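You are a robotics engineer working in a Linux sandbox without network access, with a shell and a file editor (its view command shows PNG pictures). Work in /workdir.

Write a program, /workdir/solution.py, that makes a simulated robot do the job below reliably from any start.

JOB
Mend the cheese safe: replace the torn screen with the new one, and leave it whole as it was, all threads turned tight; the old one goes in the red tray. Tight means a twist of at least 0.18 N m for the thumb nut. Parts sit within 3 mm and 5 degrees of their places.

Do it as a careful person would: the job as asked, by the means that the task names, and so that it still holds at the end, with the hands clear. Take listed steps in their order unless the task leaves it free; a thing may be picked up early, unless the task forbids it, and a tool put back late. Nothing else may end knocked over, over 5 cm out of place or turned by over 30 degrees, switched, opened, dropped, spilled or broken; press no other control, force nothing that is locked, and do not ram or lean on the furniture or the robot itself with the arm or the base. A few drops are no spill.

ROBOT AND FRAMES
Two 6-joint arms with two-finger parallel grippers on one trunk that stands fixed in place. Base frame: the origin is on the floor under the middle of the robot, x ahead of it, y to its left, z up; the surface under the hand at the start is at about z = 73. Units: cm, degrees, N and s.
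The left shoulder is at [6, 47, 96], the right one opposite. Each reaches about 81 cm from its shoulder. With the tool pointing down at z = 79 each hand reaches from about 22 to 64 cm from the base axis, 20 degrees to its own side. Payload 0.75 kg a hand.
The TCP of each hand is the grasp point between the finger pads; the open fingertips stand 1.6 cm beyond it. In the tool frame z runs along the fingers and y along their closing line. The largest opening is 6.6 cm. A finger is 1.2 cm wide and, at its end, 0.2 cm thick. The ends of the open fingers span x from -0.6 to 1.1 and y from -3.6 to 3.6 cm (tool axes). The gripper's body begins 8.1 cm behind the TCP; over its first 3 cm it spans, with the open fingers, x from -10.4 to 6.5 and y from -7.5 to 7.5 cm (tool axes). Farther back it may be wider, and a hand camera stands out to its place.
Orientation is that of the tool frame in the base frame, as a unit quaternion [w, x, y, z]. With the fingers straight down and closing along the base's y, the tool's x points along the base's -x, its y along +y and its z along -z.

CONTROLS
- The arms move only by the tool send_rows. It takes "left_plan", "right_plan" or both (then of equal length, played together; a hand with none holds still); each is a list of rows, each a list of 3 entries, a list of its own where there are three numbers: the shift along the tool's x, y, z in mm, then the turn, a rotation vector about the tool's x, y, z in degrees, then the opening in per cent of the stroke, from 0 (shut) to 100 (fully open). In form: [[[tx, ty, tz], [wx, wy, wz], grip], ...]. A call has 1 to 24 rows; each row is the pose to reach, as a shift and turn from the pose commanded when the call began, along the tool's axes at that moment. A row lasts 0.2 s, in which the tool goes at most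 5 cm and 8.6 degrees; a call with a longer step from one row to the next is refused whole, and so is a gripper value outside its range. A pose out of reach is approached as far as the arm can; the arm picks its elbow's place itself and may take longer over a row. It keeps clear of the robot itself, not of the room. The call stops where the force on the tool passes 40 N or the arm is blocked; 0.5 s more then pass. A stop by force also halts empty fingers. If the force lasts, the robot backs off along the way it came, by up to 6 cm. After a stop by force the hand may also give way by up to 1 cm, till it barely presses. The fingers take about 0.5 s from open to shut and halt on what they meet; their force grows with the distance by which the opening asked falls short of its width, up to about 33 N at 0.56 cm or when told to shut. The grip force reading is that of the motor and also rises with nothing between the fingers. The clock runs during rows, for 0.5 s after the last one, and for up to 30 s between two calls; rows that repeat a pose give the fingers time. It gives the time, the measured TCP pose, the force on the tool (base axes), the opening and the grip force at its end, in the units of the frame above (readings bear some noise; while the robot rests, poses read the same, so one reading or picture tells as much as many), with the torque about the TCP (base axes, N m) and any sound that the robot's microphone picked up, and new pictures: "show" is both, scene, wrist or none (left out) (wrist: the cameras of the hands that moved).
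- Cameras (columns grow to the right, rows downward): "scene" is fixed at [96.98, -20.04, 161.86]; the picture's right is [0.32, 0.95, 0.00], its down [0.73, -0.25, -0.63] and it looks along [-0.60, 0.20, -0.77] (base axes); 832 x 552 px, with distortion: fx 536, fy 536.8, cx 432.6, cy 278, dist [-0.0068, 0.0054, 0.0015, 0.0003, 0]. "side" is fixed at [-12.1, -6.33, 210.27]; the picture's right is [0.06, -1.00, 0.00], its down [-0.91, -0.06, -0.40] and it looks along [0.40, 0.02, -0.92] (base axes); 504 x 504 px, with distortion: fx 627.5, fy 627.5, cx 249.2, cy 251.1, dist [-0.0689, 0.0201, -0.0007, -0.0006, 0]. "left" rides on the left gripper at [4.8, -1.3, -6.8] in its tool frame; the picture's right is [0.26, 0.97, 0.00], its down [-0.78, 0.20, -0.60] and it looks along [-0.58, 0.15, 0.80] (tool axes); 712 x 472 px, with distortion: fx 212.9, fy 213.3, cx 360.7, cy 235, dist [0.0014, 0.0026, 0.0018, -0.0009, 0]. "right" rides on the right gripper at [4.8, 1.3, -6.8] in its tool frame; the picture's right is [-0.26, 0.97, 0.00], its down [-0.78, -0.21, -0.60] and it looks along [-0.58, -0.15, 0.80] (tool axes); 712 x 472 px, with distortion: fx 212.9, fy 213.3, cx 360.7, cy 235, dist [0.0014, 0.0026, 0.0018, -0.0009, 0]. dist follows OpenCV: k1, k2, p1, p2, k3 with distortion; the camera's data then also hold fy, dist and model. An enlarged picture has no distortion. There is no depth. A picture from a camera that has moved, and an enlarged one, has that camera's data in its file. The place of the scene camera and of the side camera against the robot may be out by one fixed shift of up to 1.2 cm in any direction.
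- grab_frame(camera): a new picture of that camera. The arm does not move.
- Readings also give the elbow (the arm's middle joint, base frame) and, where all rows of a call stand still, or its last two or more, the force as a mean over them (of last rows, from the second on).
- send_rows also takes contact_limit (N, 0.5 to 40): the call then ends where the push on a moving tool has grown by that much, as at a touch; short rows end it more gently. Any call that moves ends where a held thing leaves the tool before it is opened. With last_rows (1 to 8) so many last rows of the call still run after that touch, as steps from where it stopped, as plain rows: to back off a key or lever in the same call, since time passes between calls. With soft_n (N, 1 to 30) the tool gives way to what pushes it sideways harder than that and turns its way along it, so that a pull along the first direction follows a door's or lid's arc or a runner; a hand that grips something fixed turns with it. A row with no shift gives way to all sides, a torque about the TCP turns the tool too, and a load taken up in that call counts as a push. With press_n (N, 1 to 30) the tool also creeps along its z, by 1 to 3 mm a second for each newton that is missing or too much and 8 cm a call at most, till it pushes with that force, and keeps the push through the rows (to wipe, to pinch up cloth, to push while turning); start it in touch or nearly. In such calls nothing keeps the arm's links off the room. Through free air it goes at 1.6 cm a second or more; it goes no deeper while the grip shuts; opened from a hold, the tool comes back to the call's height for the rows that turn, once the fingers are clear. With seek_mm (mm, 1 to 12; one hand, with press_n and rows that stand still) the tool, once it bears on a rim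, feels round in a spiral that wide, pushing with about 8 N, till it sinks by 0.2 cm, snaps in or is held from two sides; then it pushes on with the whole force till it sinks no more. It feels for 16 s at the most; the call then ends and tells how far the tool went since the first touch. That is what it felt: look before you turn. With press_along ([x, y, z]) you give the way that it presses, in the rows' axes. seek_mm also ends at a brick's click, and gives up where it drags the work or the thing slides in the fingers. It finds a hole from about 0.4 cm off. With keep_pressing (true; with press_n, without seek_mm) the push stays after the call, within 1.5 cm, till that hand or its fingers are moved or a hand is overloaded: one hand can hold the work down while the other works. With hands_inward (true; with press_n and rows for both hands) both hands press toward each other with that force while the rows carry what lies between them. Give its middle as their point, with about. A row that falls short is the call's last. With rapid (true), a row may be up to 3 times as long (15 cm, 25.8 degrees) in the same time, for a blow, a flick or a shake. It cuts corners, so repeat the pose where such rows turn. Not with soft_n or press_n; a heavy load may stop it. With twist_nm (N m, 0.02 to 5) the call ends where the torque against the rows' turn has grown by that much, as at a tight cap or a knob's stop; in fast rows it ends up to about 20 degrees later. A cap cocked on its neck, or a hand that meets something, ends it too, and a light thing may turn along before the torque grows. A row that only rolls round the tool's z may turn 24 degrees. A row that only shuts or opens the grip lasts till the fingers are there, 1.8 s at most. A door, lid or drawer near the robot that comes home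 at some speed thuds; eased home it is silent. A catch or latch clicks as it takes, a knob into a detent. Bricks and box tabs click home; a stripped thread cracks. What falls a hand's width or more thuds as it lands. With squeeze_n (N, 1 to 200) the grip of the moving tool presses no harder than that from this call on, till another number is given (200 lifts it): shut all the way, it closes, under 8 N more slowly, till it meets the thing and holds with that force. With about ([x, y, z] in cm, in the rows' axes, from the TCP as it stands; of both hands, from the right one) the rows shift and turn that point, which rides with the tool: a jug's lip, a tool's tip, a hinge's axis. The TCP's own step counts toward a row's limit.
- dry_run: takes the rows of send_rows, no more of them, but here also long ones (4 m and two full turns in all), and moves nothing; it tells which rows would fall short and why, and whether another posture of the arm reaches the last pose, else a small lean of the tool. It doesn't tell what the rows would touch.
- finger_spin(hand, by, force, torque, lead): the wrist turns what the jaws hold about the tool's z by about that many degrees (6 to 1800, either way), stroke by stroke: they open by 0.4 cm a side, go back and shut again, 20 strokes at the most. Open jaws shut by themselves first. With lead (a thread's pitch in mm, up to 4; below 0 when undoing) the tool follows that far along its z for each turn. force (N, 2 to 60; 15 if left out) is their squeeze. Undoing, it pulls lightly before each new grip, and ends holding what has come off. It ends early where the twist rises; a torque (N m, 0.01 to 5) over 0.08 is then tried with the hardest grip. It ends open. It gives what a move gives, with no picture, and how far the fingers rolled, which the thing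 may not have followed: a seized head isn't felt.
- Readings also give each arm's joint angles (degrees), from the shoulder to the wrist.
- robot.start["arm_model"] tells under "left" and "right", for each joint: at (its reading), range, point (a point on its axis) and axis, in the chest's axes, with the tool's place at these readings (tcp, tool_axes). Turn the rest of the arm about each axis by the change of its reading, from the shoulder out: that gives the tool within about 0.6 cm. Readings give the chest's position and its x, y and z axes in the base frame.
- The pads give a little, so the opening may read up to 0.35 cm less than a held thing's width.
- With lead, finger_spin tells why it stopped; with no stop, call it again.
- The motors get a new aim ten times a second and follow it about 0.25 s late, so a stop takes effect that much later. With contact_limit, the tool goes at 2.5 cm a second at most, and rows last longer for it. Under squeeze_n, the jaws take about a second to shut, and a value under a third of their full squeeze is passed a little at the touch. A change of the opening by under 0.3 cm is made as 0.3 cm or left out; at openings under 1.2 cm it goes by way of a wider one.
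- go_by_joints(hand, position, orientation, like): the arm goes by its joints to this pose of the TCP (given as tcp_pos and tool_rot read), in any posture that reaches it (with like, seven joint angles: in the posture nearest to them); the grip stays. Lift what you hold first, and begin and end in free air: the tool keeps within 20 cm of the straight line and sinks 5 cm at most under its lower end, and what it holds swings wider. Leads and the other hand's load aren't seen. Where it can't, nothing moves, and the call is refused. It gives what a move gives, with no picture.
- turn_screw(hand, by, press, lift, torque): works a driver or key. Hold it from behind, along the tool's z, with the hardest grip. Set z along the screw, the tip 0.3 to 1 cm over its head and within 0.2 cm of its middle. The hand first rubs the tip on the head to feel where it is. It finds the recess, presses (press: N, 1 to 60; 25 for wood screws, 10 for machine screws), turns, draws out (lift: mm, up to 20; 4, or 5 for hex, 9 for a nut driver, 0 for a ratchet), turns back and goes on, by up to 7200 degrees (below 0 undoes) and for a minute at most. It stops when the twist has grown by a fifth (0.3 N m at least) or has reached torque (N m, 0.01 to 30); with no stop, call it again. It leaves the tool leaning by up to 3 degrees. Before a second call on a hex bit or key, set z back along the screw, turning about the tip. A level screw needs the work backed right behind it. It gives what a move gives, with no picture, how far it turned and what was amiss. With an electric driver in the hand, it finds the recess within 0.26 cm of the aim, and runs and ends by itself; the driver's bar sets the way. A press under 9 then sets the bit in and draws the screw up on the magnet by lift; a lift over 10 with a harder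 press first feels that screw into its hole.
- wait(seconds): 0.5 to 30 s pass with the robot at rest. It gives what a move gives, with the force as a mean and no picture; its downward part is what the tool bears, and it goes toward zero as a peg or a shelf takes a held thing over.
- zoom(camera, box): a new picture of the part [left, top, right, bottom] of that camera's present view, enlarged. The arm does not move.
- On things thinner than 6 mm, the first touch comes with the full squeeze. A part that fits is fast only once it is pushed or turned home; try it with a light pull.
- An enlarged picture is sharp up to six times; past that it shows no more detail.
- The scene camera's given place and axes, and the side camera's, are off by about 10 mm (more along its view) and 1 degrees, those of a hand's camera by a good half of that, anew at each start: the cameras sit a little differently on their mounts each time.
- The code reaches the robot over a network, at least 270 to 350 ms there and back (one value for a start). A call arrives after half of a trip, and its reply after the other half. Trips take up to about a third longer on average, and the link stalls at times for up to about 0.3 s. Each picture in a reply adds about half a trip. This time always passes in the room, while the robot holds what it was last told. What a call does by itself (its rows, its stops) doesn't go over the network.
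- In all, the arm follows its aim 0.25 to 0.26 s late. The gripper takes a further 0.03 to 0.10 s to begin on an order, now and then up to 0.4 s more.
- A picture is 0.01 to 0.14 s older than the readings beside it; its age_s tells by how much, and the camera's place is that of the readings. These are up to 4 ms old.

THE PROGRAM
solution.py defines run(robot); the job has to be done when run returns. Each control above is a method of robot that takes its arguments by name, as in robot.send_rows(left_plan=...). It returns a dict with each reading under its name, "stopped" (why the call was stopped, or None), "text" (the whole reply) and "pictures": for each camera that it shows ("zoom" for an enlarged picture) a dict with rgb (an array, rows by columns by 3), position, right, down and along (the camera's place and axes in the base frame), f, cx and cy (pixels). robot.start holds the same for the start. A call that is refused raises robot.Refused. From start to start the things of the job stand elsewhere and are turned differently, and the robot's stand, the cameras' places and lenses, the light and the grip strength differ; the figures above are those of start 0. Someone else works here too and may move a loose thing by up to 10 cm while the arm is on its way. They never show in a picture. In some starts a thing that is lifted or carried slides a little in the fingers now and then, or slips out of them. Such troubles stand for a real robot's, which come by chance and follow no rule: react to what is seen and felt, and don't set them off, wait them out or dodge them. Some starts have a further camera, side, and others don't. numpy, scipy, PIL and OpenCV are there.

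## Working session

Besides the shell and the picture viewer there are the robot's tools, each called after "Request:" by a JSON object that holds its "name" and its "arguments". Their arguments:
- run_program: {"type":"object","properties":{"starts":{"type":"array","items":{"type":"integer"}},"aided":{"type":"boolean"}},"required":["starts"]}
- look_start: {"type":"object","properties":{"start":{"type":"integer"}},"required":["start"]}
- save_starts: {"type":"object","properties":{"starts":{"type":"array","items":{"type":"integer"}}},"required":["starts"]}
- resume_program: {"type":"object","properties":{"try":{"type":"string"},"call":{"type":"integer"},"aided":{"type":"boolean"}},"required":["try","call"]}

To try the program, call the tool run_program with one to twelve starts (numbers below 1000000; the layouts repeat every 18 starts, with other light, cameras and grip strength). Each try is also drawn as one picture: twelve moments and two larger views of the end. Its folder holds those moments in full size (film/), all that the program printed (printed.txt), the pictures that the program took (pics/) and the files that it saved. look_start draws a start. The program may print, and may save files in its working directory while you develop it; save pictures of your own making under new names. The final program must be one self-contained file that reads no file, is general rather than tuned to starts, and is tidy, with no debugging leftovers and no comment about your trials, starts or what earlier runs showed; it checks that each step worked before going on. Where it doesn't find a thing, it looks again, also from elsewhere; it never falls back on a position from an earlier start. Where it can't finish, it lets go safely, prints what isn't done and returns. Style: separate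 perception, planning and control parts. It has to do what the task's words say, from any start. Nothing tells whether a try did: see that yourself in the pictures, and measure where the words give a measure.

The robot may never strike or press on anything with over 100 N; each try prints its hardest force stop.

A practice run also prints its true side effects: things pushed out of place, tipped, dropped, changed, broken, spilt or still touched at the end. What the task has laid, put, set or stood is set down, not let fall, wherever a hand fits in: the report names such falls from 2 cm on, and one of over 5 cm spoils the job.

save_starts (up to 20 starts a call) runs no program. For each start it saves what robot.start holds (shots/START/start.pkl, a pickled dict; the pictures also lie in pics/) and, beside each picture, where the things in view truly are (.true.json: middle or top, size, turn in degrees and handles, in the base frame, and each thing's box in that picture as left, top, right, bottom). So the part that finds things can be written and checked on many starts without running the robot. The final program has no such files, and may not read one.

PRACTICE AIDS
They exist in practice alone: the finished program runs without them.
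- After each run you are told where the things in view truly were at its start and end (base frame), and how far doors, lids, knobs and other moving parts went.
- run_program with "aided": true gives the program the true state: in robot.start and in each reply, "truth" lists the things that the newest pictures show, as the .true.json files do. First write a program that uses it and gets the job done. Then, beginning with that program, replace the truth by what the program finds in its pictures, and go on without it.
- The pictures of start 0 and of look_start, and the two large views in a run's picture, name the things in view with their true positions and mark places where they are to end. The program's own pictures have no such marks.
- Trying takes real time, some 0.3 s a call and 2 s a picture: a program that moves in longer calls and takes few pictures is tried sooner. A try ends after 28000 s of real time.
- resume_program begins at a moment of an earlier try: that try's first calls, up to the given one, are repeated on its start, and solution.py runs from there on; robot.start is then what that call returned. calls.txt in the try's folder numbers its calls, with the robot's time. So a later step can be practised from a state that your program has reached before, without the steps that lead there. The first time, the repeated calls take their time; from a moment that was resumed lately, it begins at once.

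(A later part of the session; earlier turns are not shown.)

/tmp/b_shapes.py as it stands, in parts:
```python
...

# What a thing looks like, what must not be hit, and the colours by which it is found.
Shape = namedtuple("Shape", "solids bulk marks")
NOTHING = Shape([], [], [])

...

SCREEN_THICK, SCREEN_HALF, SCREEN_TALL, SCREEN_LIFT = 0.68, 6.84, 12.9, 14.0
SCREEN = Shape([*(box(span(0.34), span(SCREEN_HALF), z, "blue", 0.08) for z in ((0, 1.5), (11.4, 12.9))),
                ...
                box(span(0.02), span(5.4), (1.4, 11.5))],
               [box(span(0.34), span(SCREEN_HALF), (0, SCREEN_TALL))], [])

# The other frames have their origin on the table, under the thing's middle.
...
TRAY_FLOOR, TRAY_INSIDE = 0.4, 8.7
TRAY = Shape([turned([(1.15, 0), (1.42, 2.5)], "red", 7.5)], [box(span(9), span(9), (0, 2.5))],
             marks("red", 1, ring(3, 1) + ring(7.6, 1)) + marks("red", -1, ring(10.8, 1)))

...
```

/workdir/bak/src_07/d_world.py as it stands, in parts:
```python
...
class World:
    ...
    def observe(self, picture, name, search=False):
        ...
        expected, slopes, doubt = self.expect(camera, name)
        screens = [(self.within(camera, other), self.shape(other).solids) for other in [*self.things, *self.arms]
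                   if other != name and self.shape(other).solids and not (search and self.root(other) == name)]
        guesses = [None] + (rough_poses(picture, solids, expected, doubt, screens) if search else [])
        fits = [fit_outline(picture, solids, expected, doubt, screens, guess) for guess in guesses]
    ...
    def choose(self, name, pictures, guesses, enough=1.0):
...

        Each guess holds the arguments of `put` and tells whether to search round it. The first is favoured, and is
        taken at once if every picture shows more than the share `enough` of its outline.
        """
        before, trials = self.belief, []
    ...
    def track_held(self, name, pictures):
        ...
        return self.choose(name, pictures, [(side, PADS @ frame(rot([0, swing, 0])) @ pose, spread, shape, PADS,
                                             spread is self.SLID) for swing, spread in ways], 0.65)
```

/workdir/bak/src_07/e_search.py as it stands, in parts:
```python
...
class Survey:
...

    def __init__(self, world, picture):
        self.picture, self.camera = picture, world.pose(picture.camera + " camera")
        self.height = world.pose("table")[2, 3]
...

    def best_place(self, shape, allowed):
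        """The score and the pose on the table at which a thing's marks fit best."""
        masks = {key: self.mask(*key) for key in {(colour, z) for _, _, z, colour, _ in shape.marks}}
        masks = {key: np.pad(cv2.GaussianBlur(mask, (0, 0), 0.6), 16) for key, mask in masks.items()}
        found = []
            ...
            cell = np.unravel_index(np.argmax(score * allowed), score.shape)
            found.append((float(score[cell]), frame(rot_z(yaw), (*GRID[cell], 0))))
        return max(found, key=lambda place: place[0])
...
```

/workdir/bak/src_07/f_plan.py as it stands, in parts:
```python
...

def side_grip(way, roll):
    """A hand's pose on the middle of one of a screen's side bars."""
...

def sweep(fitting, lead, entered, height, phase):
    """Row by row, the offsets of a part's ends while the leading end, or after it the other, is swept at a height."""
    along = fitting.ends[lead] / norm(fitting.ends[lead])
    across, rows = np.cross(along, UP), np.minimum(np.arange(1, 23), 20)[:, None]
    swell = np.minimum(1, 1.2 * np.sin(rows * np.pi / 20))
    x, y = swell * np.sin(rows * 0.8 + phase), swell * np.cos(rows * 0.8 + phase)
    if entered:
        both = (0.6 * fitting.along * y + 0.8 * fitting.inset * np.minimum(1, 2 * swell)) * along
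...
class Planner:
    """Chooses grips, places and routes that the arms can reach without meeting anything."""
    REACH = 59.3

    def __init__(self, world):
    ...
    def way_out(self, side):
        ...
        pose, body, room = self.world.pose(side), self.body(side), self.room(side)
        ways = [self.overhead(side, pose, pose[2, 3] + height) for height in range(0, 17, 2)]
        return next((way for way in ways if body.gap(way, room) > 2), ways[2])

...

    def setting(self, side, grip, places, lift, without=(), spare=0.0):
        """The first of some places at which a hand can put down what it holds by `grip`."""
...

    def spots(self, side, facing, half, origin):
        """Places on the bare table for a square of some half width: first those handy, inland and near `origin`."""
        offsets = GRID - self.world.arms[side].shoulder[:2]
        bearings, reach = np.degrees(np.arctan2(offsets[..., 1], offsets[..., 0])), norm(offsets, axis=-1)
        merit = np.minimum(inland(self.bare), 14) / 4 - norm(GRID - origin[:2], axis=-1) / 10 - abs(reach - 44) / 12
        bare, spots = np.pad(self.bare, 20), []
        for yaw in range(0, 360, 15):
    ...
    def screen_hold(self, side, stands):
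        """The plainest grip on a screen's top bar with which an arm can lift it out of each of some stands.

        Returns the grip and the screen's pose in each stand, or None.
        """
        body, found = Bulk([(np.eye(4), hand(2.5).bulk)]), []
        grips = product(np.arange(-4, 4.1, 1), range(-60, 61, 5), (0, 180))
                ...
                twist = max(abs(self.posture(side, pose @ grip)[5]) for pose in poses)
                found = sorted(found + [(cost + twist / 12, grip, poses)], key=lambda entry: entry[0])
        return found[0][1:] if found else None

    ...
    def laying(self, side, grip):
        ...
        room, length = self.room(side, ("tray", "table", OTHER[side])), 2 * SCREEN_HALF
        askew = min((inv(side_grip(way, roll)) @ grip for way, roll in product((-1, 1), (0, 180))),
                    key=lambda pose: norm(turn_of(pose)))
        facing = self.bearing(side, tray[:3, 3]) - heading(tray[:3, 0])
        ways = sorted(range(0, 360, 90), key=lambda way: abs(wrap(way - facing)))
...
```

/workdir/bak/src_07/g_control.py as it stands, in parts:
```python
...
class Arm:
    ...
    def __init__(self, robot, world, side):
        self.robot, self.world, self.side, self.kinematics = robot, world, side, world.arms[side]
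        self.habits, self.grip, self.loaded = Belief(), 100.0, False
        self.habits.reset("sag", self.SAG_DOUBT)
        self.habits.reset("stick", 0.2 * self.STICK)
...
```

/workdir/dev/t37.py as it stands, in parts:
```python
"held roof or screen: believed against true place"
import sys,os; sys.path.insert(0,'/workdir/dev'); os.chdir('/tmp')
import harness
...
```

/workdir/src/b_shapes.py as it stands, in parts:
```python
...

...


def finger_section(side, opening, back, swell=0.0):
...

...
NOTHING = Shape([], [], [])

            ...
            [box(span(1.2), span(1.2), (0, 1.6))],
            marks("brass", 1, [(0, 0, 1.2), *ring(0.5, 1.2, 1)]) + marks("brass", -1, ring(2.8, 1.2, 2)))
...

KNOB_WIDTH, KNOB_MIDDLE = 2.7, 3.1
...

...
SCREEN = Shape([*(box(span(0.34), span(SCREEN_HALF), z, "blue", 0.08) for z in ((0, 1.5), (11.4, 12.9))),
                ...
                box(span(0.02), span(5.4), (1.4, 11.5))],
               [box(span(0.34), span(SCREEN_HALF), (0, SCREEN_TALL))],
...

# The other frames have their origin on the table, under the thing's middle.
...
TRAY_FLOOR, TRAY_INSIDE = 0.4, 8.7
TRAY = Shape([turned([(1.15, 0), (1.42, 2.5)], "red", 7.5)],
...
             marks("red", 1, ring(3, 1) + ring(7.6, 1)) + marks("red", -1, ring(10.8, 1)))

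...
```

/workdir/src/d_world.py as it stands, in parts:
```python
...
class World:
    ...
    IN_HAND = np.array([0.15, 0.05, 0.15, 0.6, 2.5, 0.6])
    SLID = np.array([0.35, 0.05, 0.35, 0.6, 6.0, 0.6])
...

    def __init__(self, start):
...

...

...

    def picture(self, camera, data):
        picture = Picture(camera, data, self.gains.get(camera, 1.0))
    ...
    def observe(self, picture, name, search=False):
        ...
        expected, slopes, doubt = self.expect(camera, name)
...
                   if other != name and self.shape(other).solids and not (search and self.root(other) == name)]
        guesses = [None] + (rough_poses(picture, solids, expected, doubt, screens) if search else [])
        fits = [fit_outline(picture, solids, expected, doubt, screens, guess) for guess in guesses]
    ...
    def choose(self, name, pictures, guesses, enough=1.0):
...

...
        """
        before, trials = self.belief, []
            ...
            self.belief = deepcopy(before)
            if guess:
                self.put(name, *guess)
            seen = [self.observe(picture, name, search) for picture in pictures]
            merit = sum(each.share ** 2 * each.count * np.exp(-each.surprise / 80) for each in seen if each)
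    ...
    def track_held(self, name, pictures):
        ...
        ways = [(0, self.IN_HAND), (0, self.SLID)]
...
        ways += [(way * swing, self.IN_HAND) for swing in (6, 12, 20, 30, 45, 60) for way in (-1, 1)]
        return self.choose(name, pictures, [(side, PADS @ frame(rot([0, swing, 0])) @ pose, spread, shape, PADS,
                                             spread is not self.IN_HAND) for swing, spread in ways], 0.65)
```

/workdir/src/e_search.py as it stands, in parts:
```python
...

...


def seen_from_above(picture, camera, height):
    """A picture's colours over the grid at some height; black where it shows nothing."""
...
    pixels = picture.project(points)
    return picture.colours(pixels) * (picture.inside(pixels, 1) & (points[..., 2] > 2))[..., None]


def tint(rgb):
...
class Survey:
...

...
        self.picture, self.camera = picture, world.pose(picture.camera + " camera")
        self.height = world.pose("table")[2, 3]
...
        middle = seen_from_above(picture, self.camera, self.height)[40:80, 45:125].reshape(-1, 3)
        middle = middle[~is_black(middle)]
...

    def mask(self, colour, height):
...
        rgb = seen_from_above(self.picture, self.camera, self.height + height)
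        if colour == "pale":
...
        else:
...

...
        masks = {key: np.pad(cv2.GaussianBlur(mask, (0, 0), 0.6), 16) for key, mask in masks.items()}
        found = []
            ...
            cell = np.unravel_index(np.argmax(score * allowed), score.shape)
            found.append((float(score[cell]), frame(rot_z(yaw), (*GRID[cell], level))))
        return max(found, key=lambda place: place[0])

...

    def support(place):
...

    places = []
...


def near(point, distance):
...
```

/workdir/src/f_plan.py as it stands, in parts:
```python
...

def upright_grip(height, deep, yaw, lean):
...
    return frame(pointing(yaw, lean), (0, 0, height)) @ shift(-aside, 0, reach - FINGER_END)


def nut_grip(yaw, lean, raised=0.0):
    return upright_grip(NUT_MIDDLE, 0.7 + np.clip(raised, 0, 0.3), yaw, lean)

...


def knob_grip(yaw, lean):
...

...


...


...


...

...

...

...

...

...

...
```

```bash
cd /workdir; cp /tmp/b_shapes.py src/b_shapes.py; grep -c hollow src/b_shapes.py; cp -r src bak/src_07; cat > /tmp/e6.py <<'EOF'
import sys; sys.path.insert(0,'/workdir/dev')
from ed import *
# ---------------- shapes
f='b_shapes.py'
after(f,'extent','''
def resting(solids, rotation):
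    """The pose in which a body, turned so, rests on the ground with its middle over the origin."""
    corners = np.vstack([solid.corners for solid in solids]) @ rotation.T
    low, high = corners.min(0), corners.max(0)
    return frame(rotation, (*-(low + high)[:2] / 2, -low[2]))
''')
sub(f,'''# What a thing looks like, what must not be hit, and the colours by which it is found.
Shape = namedtuple("Shape", "solids bulk marks")
''','''# What a thing looks like, what must not be hit, the colours by which its place is found, and the poses that it may
# have at such a place.
Shape = namedtuple("Shape", "solids bulk marks rests",
                   defaults=[[frame(rot_z(turn)) for turn in (0, 15, -15, 30, -30, 45)]])
''')
sub(f,'''+ marks("brass", -1, ring(2.8, 1.2, 2)))
''','''+ marks("brass", -1, ring(2.8, 1.2, 2)))
NUT = NUT._replace(rests=[resting(NUT.solids, rot_z(turn) @ rot([0, slant, 0])) for slant, turns in
                          ((0, 1), (180, 1), (90, 8), (44, 8)) for turn in range(0, 45 * turns, 45)])
''')
sub(f,'''(0, SCREEN_TALL))], [])
''','''(0, SCREEN_TALL))],
               marks("blue", 1, ring(5.9, 0.7)) + marks("blue", -0.6, ring(3, 0.7) + ring(8.4, 0.7)))
ON_ITS_BACK = resting(SCREEN.bulk, rot([0, -90, 0]))
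SCREEN = SCREEN._replace(rests=[frame(rot_z(turn)) @ ON_ITS_BACK for turn in range(0, 180, 15)])
UPSIDE_DOWN = frame(rot([180, 0, 0]), (0, 0, SCREEN_TALL))
''')
sub(f,'''"red", 7.5)], [box(span(9), span(9), (0, 2.5))],
''','''"red", 7.5)],
             [box(span(9), span(9), (0, TRAY_FLOOR)),
              *(box((8.5, 9), span(9), (0, 2.5)).moved(frame(rot_z(turn))) for turn in (0, 90, 180, 270))],
''')
sub(f,'''TRAY = Shape([turned([(1.15, 0), (1.42, 2.5)], "red", 7.5)],''','''TRAY = Shape([turned([(1.15, 0), (1.42, 2.5)], "red", 7.5)],''')
# ---------------- world
f='d_world.py'
sub(f,'''        Each guess holds the arguments of `put` and tells whether to search round it. The first is favoured, and is
        taken at once if every picture shows more than the share `enough` of its outline.
''','''        Each guess holds the arguments of `put`, or none for the present belief, and tells whether to search round
        it. The first is favoured, and is taken at once if every picture shows the share `enough` of its outline.
''')
sub(f,'''            self.put(name, *guess)
''','''            if guess:
                self.put(name, *guess)
''')
sub(f,'''        screens = [(self.within(camera, other), self.shape(other).solids) for other in [*self.things, *self.arms]
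                   if other != name and self.shape(other).solids and not (search and self.root(other) == name)]
''','''        screens = [(self.within(camera, other), self.cover(other)) for other in [*self.things, *self.arms]
                   if other != name and self.shape(other).solids and not (search and self.root(other) == name)]
''')
after(f,'shape','''
    def cover(self, name):
        """The solids with which a thing hides others. The tray is known by its outline but is hollow."""
        return TRAY.bulk if self.shape(name) is TRAY else self.shape(name).solids

    def ground(self, point, without):
        """The height over the table of the top of whatever lies under a point."""
        tops = [0.0]
        for name, thing in self.things.items():
            if thing.shape.solids and name != without and self.root(name) not in self.held("left") + self.held("right"):
                pose = self.within("table", name)
                line = apply(inv(pose), [(*point[:2], 40), (*point[:2], -5)])
                tops += [apply(pose, solid.corners)[:, 2].max() for solid in thing.shape.bulk
                         if solid.hides(line[0], line[1:])[0]]
        return max(tops)
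''')
sub(f,'''        ways += [(way * swing, self.IN_HAND)''','''        ways += [(0, self.DROOPED)] * bool(shape is SCREEN and abs(pose[1, 0]) < 0.7)
        ways += [(way * swing, self.IN_HAND)''')
sub(f,'''spread is self.SLID) for''','''spread is not self.IN_HAND) for''')
sub(f,'''0.6, 6.0, 0.6])
''','''0.6, 6.0, 0.6])
    DROOPED = np.array([0.2, 0.1, 0.2, 6.0, 6.0, 2.0])
''')
# ---------------- search
f='e_search.py'
fn(f,'seen_from_above','''
def cells_at(height):
    return np.dstack([GRID, np.full(GRID.shape[:2], height)])


def seen_from_above(picture, camera, height):
    """A picture's colours over the grid at some height; black where it shows nothing."""
    points = apply(inv(camera), cells_at(height))
    pixels = picture.project(points)
    return picture.colours(pixels) * (picture.inside(pixels, 1) & (points[..., 2] > 2))[..., None]
''')
sub(f,'''    def __init__(self, world, picture):
''','''    def __init__(self, world, picture, sought=None):
''')
sub(f,'''        middle = seen_from_above(picture, self.camera, self.height)[40''','''        self.known = [part for name, thing in world.things.items() if thing.shape.solids and world.root(name) != sought
                      for part in moved(thing.shape.bulk, world.pose(name))]
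        middle = seen_from_above(picture, self.camera, self.height)[40''')
fn(f,'mask','''
    def mask(self, colour, height):
        """Where the grid shows a colour at some height, apart from the things that are known."""
        rgb = seen_from_above(self.picture, self.camera, self.height + height)
        if colour == "pale":
            shown = is_white(rgb) & ~self.is_table(rgb)
        else:
            shown = self.is_table(rgb) if colour == "table" else COLOURS[colour](rgb)
        shown[shown] = ~hidden(self.known, self.camera[:3, 3], cells_at(self.height + height)[shown])
        return np.float32(shown)
''')
sub(f,'''    def best_place(self, shape, allowed):
        """The score and the pose on the table at which a thing's marks fit best."""
        masks = {key: self.mask(*key) for key in {(colour, z) for _, _, z, colour, _ in shape.marks}}
''','''    def best_place(self, shape, allowed, level):
        """The score and the place, at some level over the table, at which a thing's marks fit best."""
        masks = {key: self.mask(key[0], level + key[1]) for key in {(colour, z) for _, _, z, colour, _ in shape.marks}}
''')
sub(f,'(*GRID[cell], 0))))','(*GRID[cell], level))))')
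fn(f,'likely_places','''
def likely_places(surveys, shape, areas):
    """Where the pictures show a thing in the areas given for some levels, the place with the most support first."""
    found = [survey.best_place(shape, area, level) for survey in surveys for level, area in areas.items()]

    def support(place):
        return place[0] ** 3 + sum(score ** 3 for score, pose in found if norm(pose[:3, 3] - place[1][:3, 3]) < 6)

    places = []
    for score, pose in sorted(found, key=support, reverse=True):
        if score > 0.25 and all(norm(pose[:3, 3] - other[:3, 3]) > 5 for other in places):
            places.append(pose)
    return places
''')
# ---------------- plan
f='f_plan.py'
fn(f,'upright_grip','''
def upright_grip(height, deep, yaw, lean):
    """A hand's pose on an upright part: the pads at `height`, the fingertips `deep` below that."""
    aside, corner = abs(lean) / 140, 0.78 if lean > 0 else -0.23
    reach = (deep - (corner - aside) * np.sin(np.radians(lean))) / np.cos(np.radians(lean))
    return frame(pointing(yaw, lean), (0, 0, height)) @ shift(-aside, 0, reach - FINGER_END)
''')
after(f,'nut_grip','''
def lying_nut_grip(nut, yaw, lean):
    """A hand's pose on a nut, however that lies."""
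    return shift(*apply(nut, (0, 0, NUT_MIDDLE))) @ upright_grip(0, 0.6 if tilt(nut) < 135 else 0.35, yaw, lean)
''')
fn(f,'side_grip','''
def flat_grip(bar, yaw, lean):
    """A hand's pose across one of the four bars of a screen that lies on its back."""
    middle = (SCREEN_TALL / 2 if bar % 2 else SCREEN_HALF) - SCREEN_BAR / 2
    return inv(ON_ITS_BACK) @ frame(rot_z(90 * bar)) @ shift(y=middle) @ upright_grip(0.5, 0.3, yaw, lean)


def by_its_faces(grip):
    """Whether a grip on a screen pinches its thickness."""
    return abs(grip[0, 1]) > 0.9


SIDE_GRIPS = [frame(rot([90 * way, 0, 0]), (0, 0, SCREEN_TALL / 2)) @ shift(z=SCREEN_HALF - SCREEN_TALL)
              @ bar_grip(0, 0, roll) for way in (-1, 1) for roll in (0, 180)]
''')
sub('b_shapes.py','SCREEN_THICK, SCREEN_HALF, SCREEN_TALL, SCREEN_LIFT = 0.68, 6.84, 12.9, 14.0','SCREEN_THICK, SCREEN_BAR, SCREEN_HALF, SCREEN_TALL, SCREEN_LIFT = 0.68, 1.5, 6.84, 12.9, 14.0')
sub(f,'''        askew = min((inv(side_grip(way, roll)) @ grip for way, roll in product((-1, 1), (0, 180))),
                    key=lambda pose: norm(turn_of(pose)))
''','''        askew = min((inv(plain) @ grip for plain in SIDE_GRIPS), key=lambda pose: norm(turn_of(pose)))
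''')
sub(f,'def sweep(fitting, lead, entered, height, phase):','def sweep(fitting, lead, entered, height, count):')
sub(f,'''    """Row by row, the offsets of a part's ends while the leading end, or after it the other, is swept at a height."""
''','''    """Row by row, the offsets of a part's ends while the leading end, or after it the other, is swept at a height.

    The sweeps begin at another side each time, and grow wider when many have been needed.
    """
''')
sub(f,'''    x, y = swell * np.sin(rows * 0.8 + phase), swell * np.cos(rows * 0.8 + phase)
''','''    x, y = np.clip(count / 12 + 0.6, 1, 1.6) * swell * [wave(0.8 * rows + 2.1 * count) for wave in (np.sin, np.cos)]
''')
after(f,'overhead','''
    def swung(self, side, pose, spare, most):
        """A pose, swung about the pads' closing line as far as it takes to bring it within reach."""
        poses = (pose @ PADS @ frame(rot([0, way * angle, 0])) @ inv(PADS) for angle in range(most) for way in (-1, 1))
        return next((each for each in poses if self.world.arms[side].stretch(each) < self.REACH - spare), pose)
''')
sub(f,'''        ways = [self.overhead(side, pose, pose[2, 3] + height) for height in range(0, 17, 2)]
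''','''        ways = [self.overhead(side, self.swung(side, way, 0.5, 25), 0) for way in raised(pose, *range(0, 17, 2))]
''')
fn(f,'upright_hold','''
    def upright_hold(self, grip, name, goal, without=()):
        """An arm, its grip's yaw and lean for lifting a round part, and the place that `goal` finds for that grip.

        Returns None if there is no such grip.
        """
        place, body = self.world.pose(name), Bulk([(np.eye(4), hand(4.5).bulk)])
        rooms = {side: self.room(side, (name, self.world.root(name), "table", *OTHER, *without)) for side in OTHER}
        swings = [*np.roll((0, -25, 25), self.setbacks), -50, 50, -75, 75]
        for spare, lean, side, swing in product((3, 1.5, 0), range(0, 43, 6), self.by_distance(place[:3, 3]), swings):
            yaw = self.bearing(side, place[:3, 3]) + swing
            poses = raised(unturned(place) @ grip(yaw, lean), 0, self.LIFT)
            if self.reaches(side, poses, spare) and self.fits(side, poses, body, rooms[side], 1.5):
                found = goal(side, inv(place) @ poses[0], spare)
                if found is not None:
                    return side, yaw, lean, found
        return None

    def righting(self, nut):
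        """How to take up a nut that lies awkwardly and leave it handy, as near upright as one turn of the hand can.

        Returns an arm, its grip's yaw and lean, and the place.
        """
        pose, body, options = self.world.pose(nut), Bulk([(np.eye(4), hand(3.8).bulk)]), []
        if 20 < tilt(pose) < 160:
            ways = [(heading(pose[:3, 2]), tilt(pose)), (heading(pose[:3, 2]) + 180, -tilt(pose))]
        else:
            ways = list(product(range(0, 360, 20), (180, -180) if tilt(pose) > 90 else (0,)))
        for side in OTHER:
            room = self.room(side, (nut, *OTHER))
            for (yaw, slant), lean in product(ways, range(-30, 49, 6)):
                taking, last = lying_nut_grip(pose, yaw, lean), np.clip(lean + slant, -30, 48)
                if self.reaches(side, raised(taking, 0, self.LIFT)):
                    gap = min(body.gap(each, room) for each in raised(taking, 0, self.LIFT))
                    cost = max(abs(slant + lean - last), 10) + (abs(lean) + abs(last)) / 30
                    options += [(cost - 3 * min(body.gap(shift(z=1) @ taking, room), 1), side, yaw, lean, last)] * (gap > 0)
        for _, side, yaw, lean, last in sorted(options)[:30]:
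            rest = resting(NUT.solids, rot([0, lean - last, 0]) @ rot_z(-yaw) @ pose[:3, :3])
            place = self.parking(side, nut, inv(pose) @ lying_nut_grip(pose, yaw, lean), rest)
            if place is not None:
                return side, yaw, lean, place
        raise Trouble(f"neither hand can take the {nut}")
''')
sub(f,'''    REACH = 59.3
''','''    REACH, LIFT = 59.3, 3.6
''')
sub(f,'''    def setting(self, side, grip, places, lift, without=(), spare=0.0):''','''    def setting(self, side, grip, places, lift, without, spare):''')
sub(f,'''    def spots(self, side, facing, half, origin):
        """Places on the bare table for a square of some half width: first those handy, inland and near `origin`."""
''','''    def spots(self, side, facing, half):
        """Places on the bare table for a square of some half width: first those handy, inland and near the safe."""
''')
sub(f,'''        merit = np.minimum(inland(self.bare), 14) / 4 - norm(GRID - origin[:2], axis=-1) / 10 - abs(reach - 44) / 12
''','''        merit = np.minimum(inland(self.bare), 14) / 4 - norm(GRID - self.world.pose("safe")[:2, 3], axis=-1) / 10
        merit -= abs(reach - 44) / 12 + np.maximum(reach - 55, 0) / 2
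''')
fn(f,'parking','''
    def parking(self, side, name, grip, rest=np.eye(4)):
        """A place on the bare table for a thing that is held by `grip`, or None. A wide thing may overhang a little."""
        half = extent(self.world.shape(name))[0]
        body = Bulk([(rest, self.world.shape(name).bulk), (rest @ grip, hand(4.5).bulk)])
        room = self.room(side, (name, "table", OTHER[side]))
        for share, margin in ((1, 3), (0.8, 2.5), (0.65, 1.8)):
            for spot in self.spots(side, heading((rest @ grip)[:3, 1]) - 90, share * half):
                place = self.world.pose("table") @ spot
                if self.reaches(side, raised(place @ rest @ grip, 0, 8)) and body.gap(place, room) > margin:
                    return place @ rest
        return None
''')
sub(f,'''        """The plainest grip on a screen's top bar with which an arm can lift it out of each of some stands.

        Returns the grip and the screen's pose in each stand, or None.
        """
''','''        """The plainest grip on a screen's top bar with which an arm can lift it out of each of some stands, or None."""
''')
sub(f,'''(cost + twist / 12, grip, poses)]''','''(cost + twist / 12, grip)]''')
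sub(f,'''        return found[0][1:] if found else None''','''        return found[0][1] if found else None''')
after(f,'entry_stands','''
    def entry_hold(self, slot, name):
        """An arm and a grip that can put a screen into a slot, and take it from the holder if it stands there."""
        pose = self.world.pose(name)
        for stand, side in product(self.entry_stands(slot), self.by_distance(pose[:3, 3])):
            holder = [Stand([pose], 3, self.room(side, (name, OTHER[side])), 0)] * (self.world.root(name) == "holder")
            grip = self.screen_hold(side, holder + [stand])
            if grip is not None:
                return side, grip
        raise Trouble("neither hand can bring the new screen to the safe")

    def entry(self, slot, side, grip):
        """The pose on the safe down to which an arm can slide a screen that it holds by `grip`, or None."""
        body = Bulk([(np.eye(4), hand(2.5).bulk)])
        if by_its_faces(grip) and grip[2, 3] > SCREEN_TALL - 2:
            for stand in self.entry_stands(slot):
                pose = self.pose_in(side, stand._replace(spare=stand.spare - 0.4), grip, body)
                if pose is not None:
                    return inv(self.world.pose("safe")) @ pose
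        return None

    def flat_hold(self, name):
        """An arm and a grip for lifting a screen that lies on its back."""
        pose, body = self.world.pose(name), Bulk([(np.eye(4), hand(3.0).bulk)])
        rooms = {side: self.room(side, (name, "table", *OTHER)) for side in OTHER}
        for margin, lean, side, bar, yaw in product((2, 0.1), range(0, 37, 6), self.by_distance(pose[:3, 3]),
                                                    np.roll(range(4), self.setbacks), (0, 180)):
            poses = raised(pose @ flat_grip(bar, yaw, lean), 0.3, self.LIFT, 7)
            if self.fits(side, poses, body, rooms[side], margin):
                return side, flat_grip(bar, yaw, lean)
        raise Trouble(f"neither hand can take the {name}")
''')
fn(f,'handover','''
    def handover(self, giver, grip, grips):
        """A screen's pose between the hands, and the one of some grips in which the other hand takes it there."""
        taker, body = OTHER[giver], Bulk([(np.eye(4), hand(4.0).bulk)])
        loaded, room = self.body(giver), self.room(giver, OTHER)
        grips = [each for each in grips if body.gap(each, Bulk([(grip, hand(4.0).bulk)])) > 2]
        turns = [way * turn for turn in (45, 30, 60, 90, 135, 120, 150, 0, 180) for way in (1, -1)]
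        for pitch, x, y, z, turn, yaw in product((0, 40, -40, 90, -90), (36, 42, 30), (0, -6, 6), (105, 109), turns,
                                                 (0, 180)):
            screen = frame(rot([0, pitch, 0]) @ rot_z(yaw) @ rot([turn, 0, 0]), (x, y, z)) @ shift(z=-SCREEN_TALL / 2)
            if self.fits(giver, [screen @ grip, screen @ grip @ shift(z=-5)], loaded, room, 3):
                for each in grips:
                    taking = screen @ each
                    if (self.fits(taker, [taking, taking @ shift(z=-7)], body, room, 3)
                            and abs(self.posture(taker, taking)[5]) < 100):
                        return screen, each
        raise Trouble("the hands cannot pass the screen to each other")
''')
# ---------------- control
f='g_control.py'
sub(f,'''        self.habits, self.grip, self.loaded = Belief(), 100.0, False
''','''        self.habits, self.grip, self.loaded, self.partner = Belief(), 100.0, False, None
''')
sub(f,'''        self.habits.fade("stick", keep ** 0.25, 0.2 * self.STICK)
''','''        self.habits.fade("stick", keep ** 0.25, 0.2 * self.STICK)
        self.habits.loosen("command", np.full(6, 0.015))
''')
sub(f,'''            self.take_in(self.robot.send_rows(**{self.side + "_plan": rows}, **options))
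''','''            try:
                self.take_in(self.robot.send_rows(**{self.side + "_plan": rows}, **options))
            except self.robot.Refused as refusal:
                raise Trouble(f"the robot refused a move: {refusal}") from refusal
''')
sub(f,'''                self.guess_command()
                raise Stopped(''','''                self.partner.take_in(self.reply)
                for arm in (self, self.partner):
                    arm.guess_command()
                raise Stopped(''')
EOF
python /tmp/e6.py && python -c "
import sys; sys.path.insert(0,'/workdir/dev'); from core import *
print(len(NUT.rests)); print(NUT.rests[1]); print(ON_ITS_BACK); print(ON_ITS_BACK@flat_grip(0,0,0)); print((ON_ITS_BACK@flat_grip(1,0,20))[:3,3])"
```

```text
1
18
[[-1.   0.   0.  -0. ]
 [ 0.   1.   0.   0. ]
 [-0.   0.  -1.   1.6]
 [ 0.   0.   0.   1. ]]
[[ 0.    0.   -1.    6.45]
 [ 0.    1.    0.   -0.  ]
 [ 1.    0.    0.    0.34]
 [ 0.    0.    0.    1.  ]]
[[-1.    0.    0.    0.  ]
 [ 0.    1.    0.    6.09]
 [-0.    0.   -1.    1.82]
 [ 0.    0.    0.    1.  ]]
[-5.7  -0.39  1.99]
```

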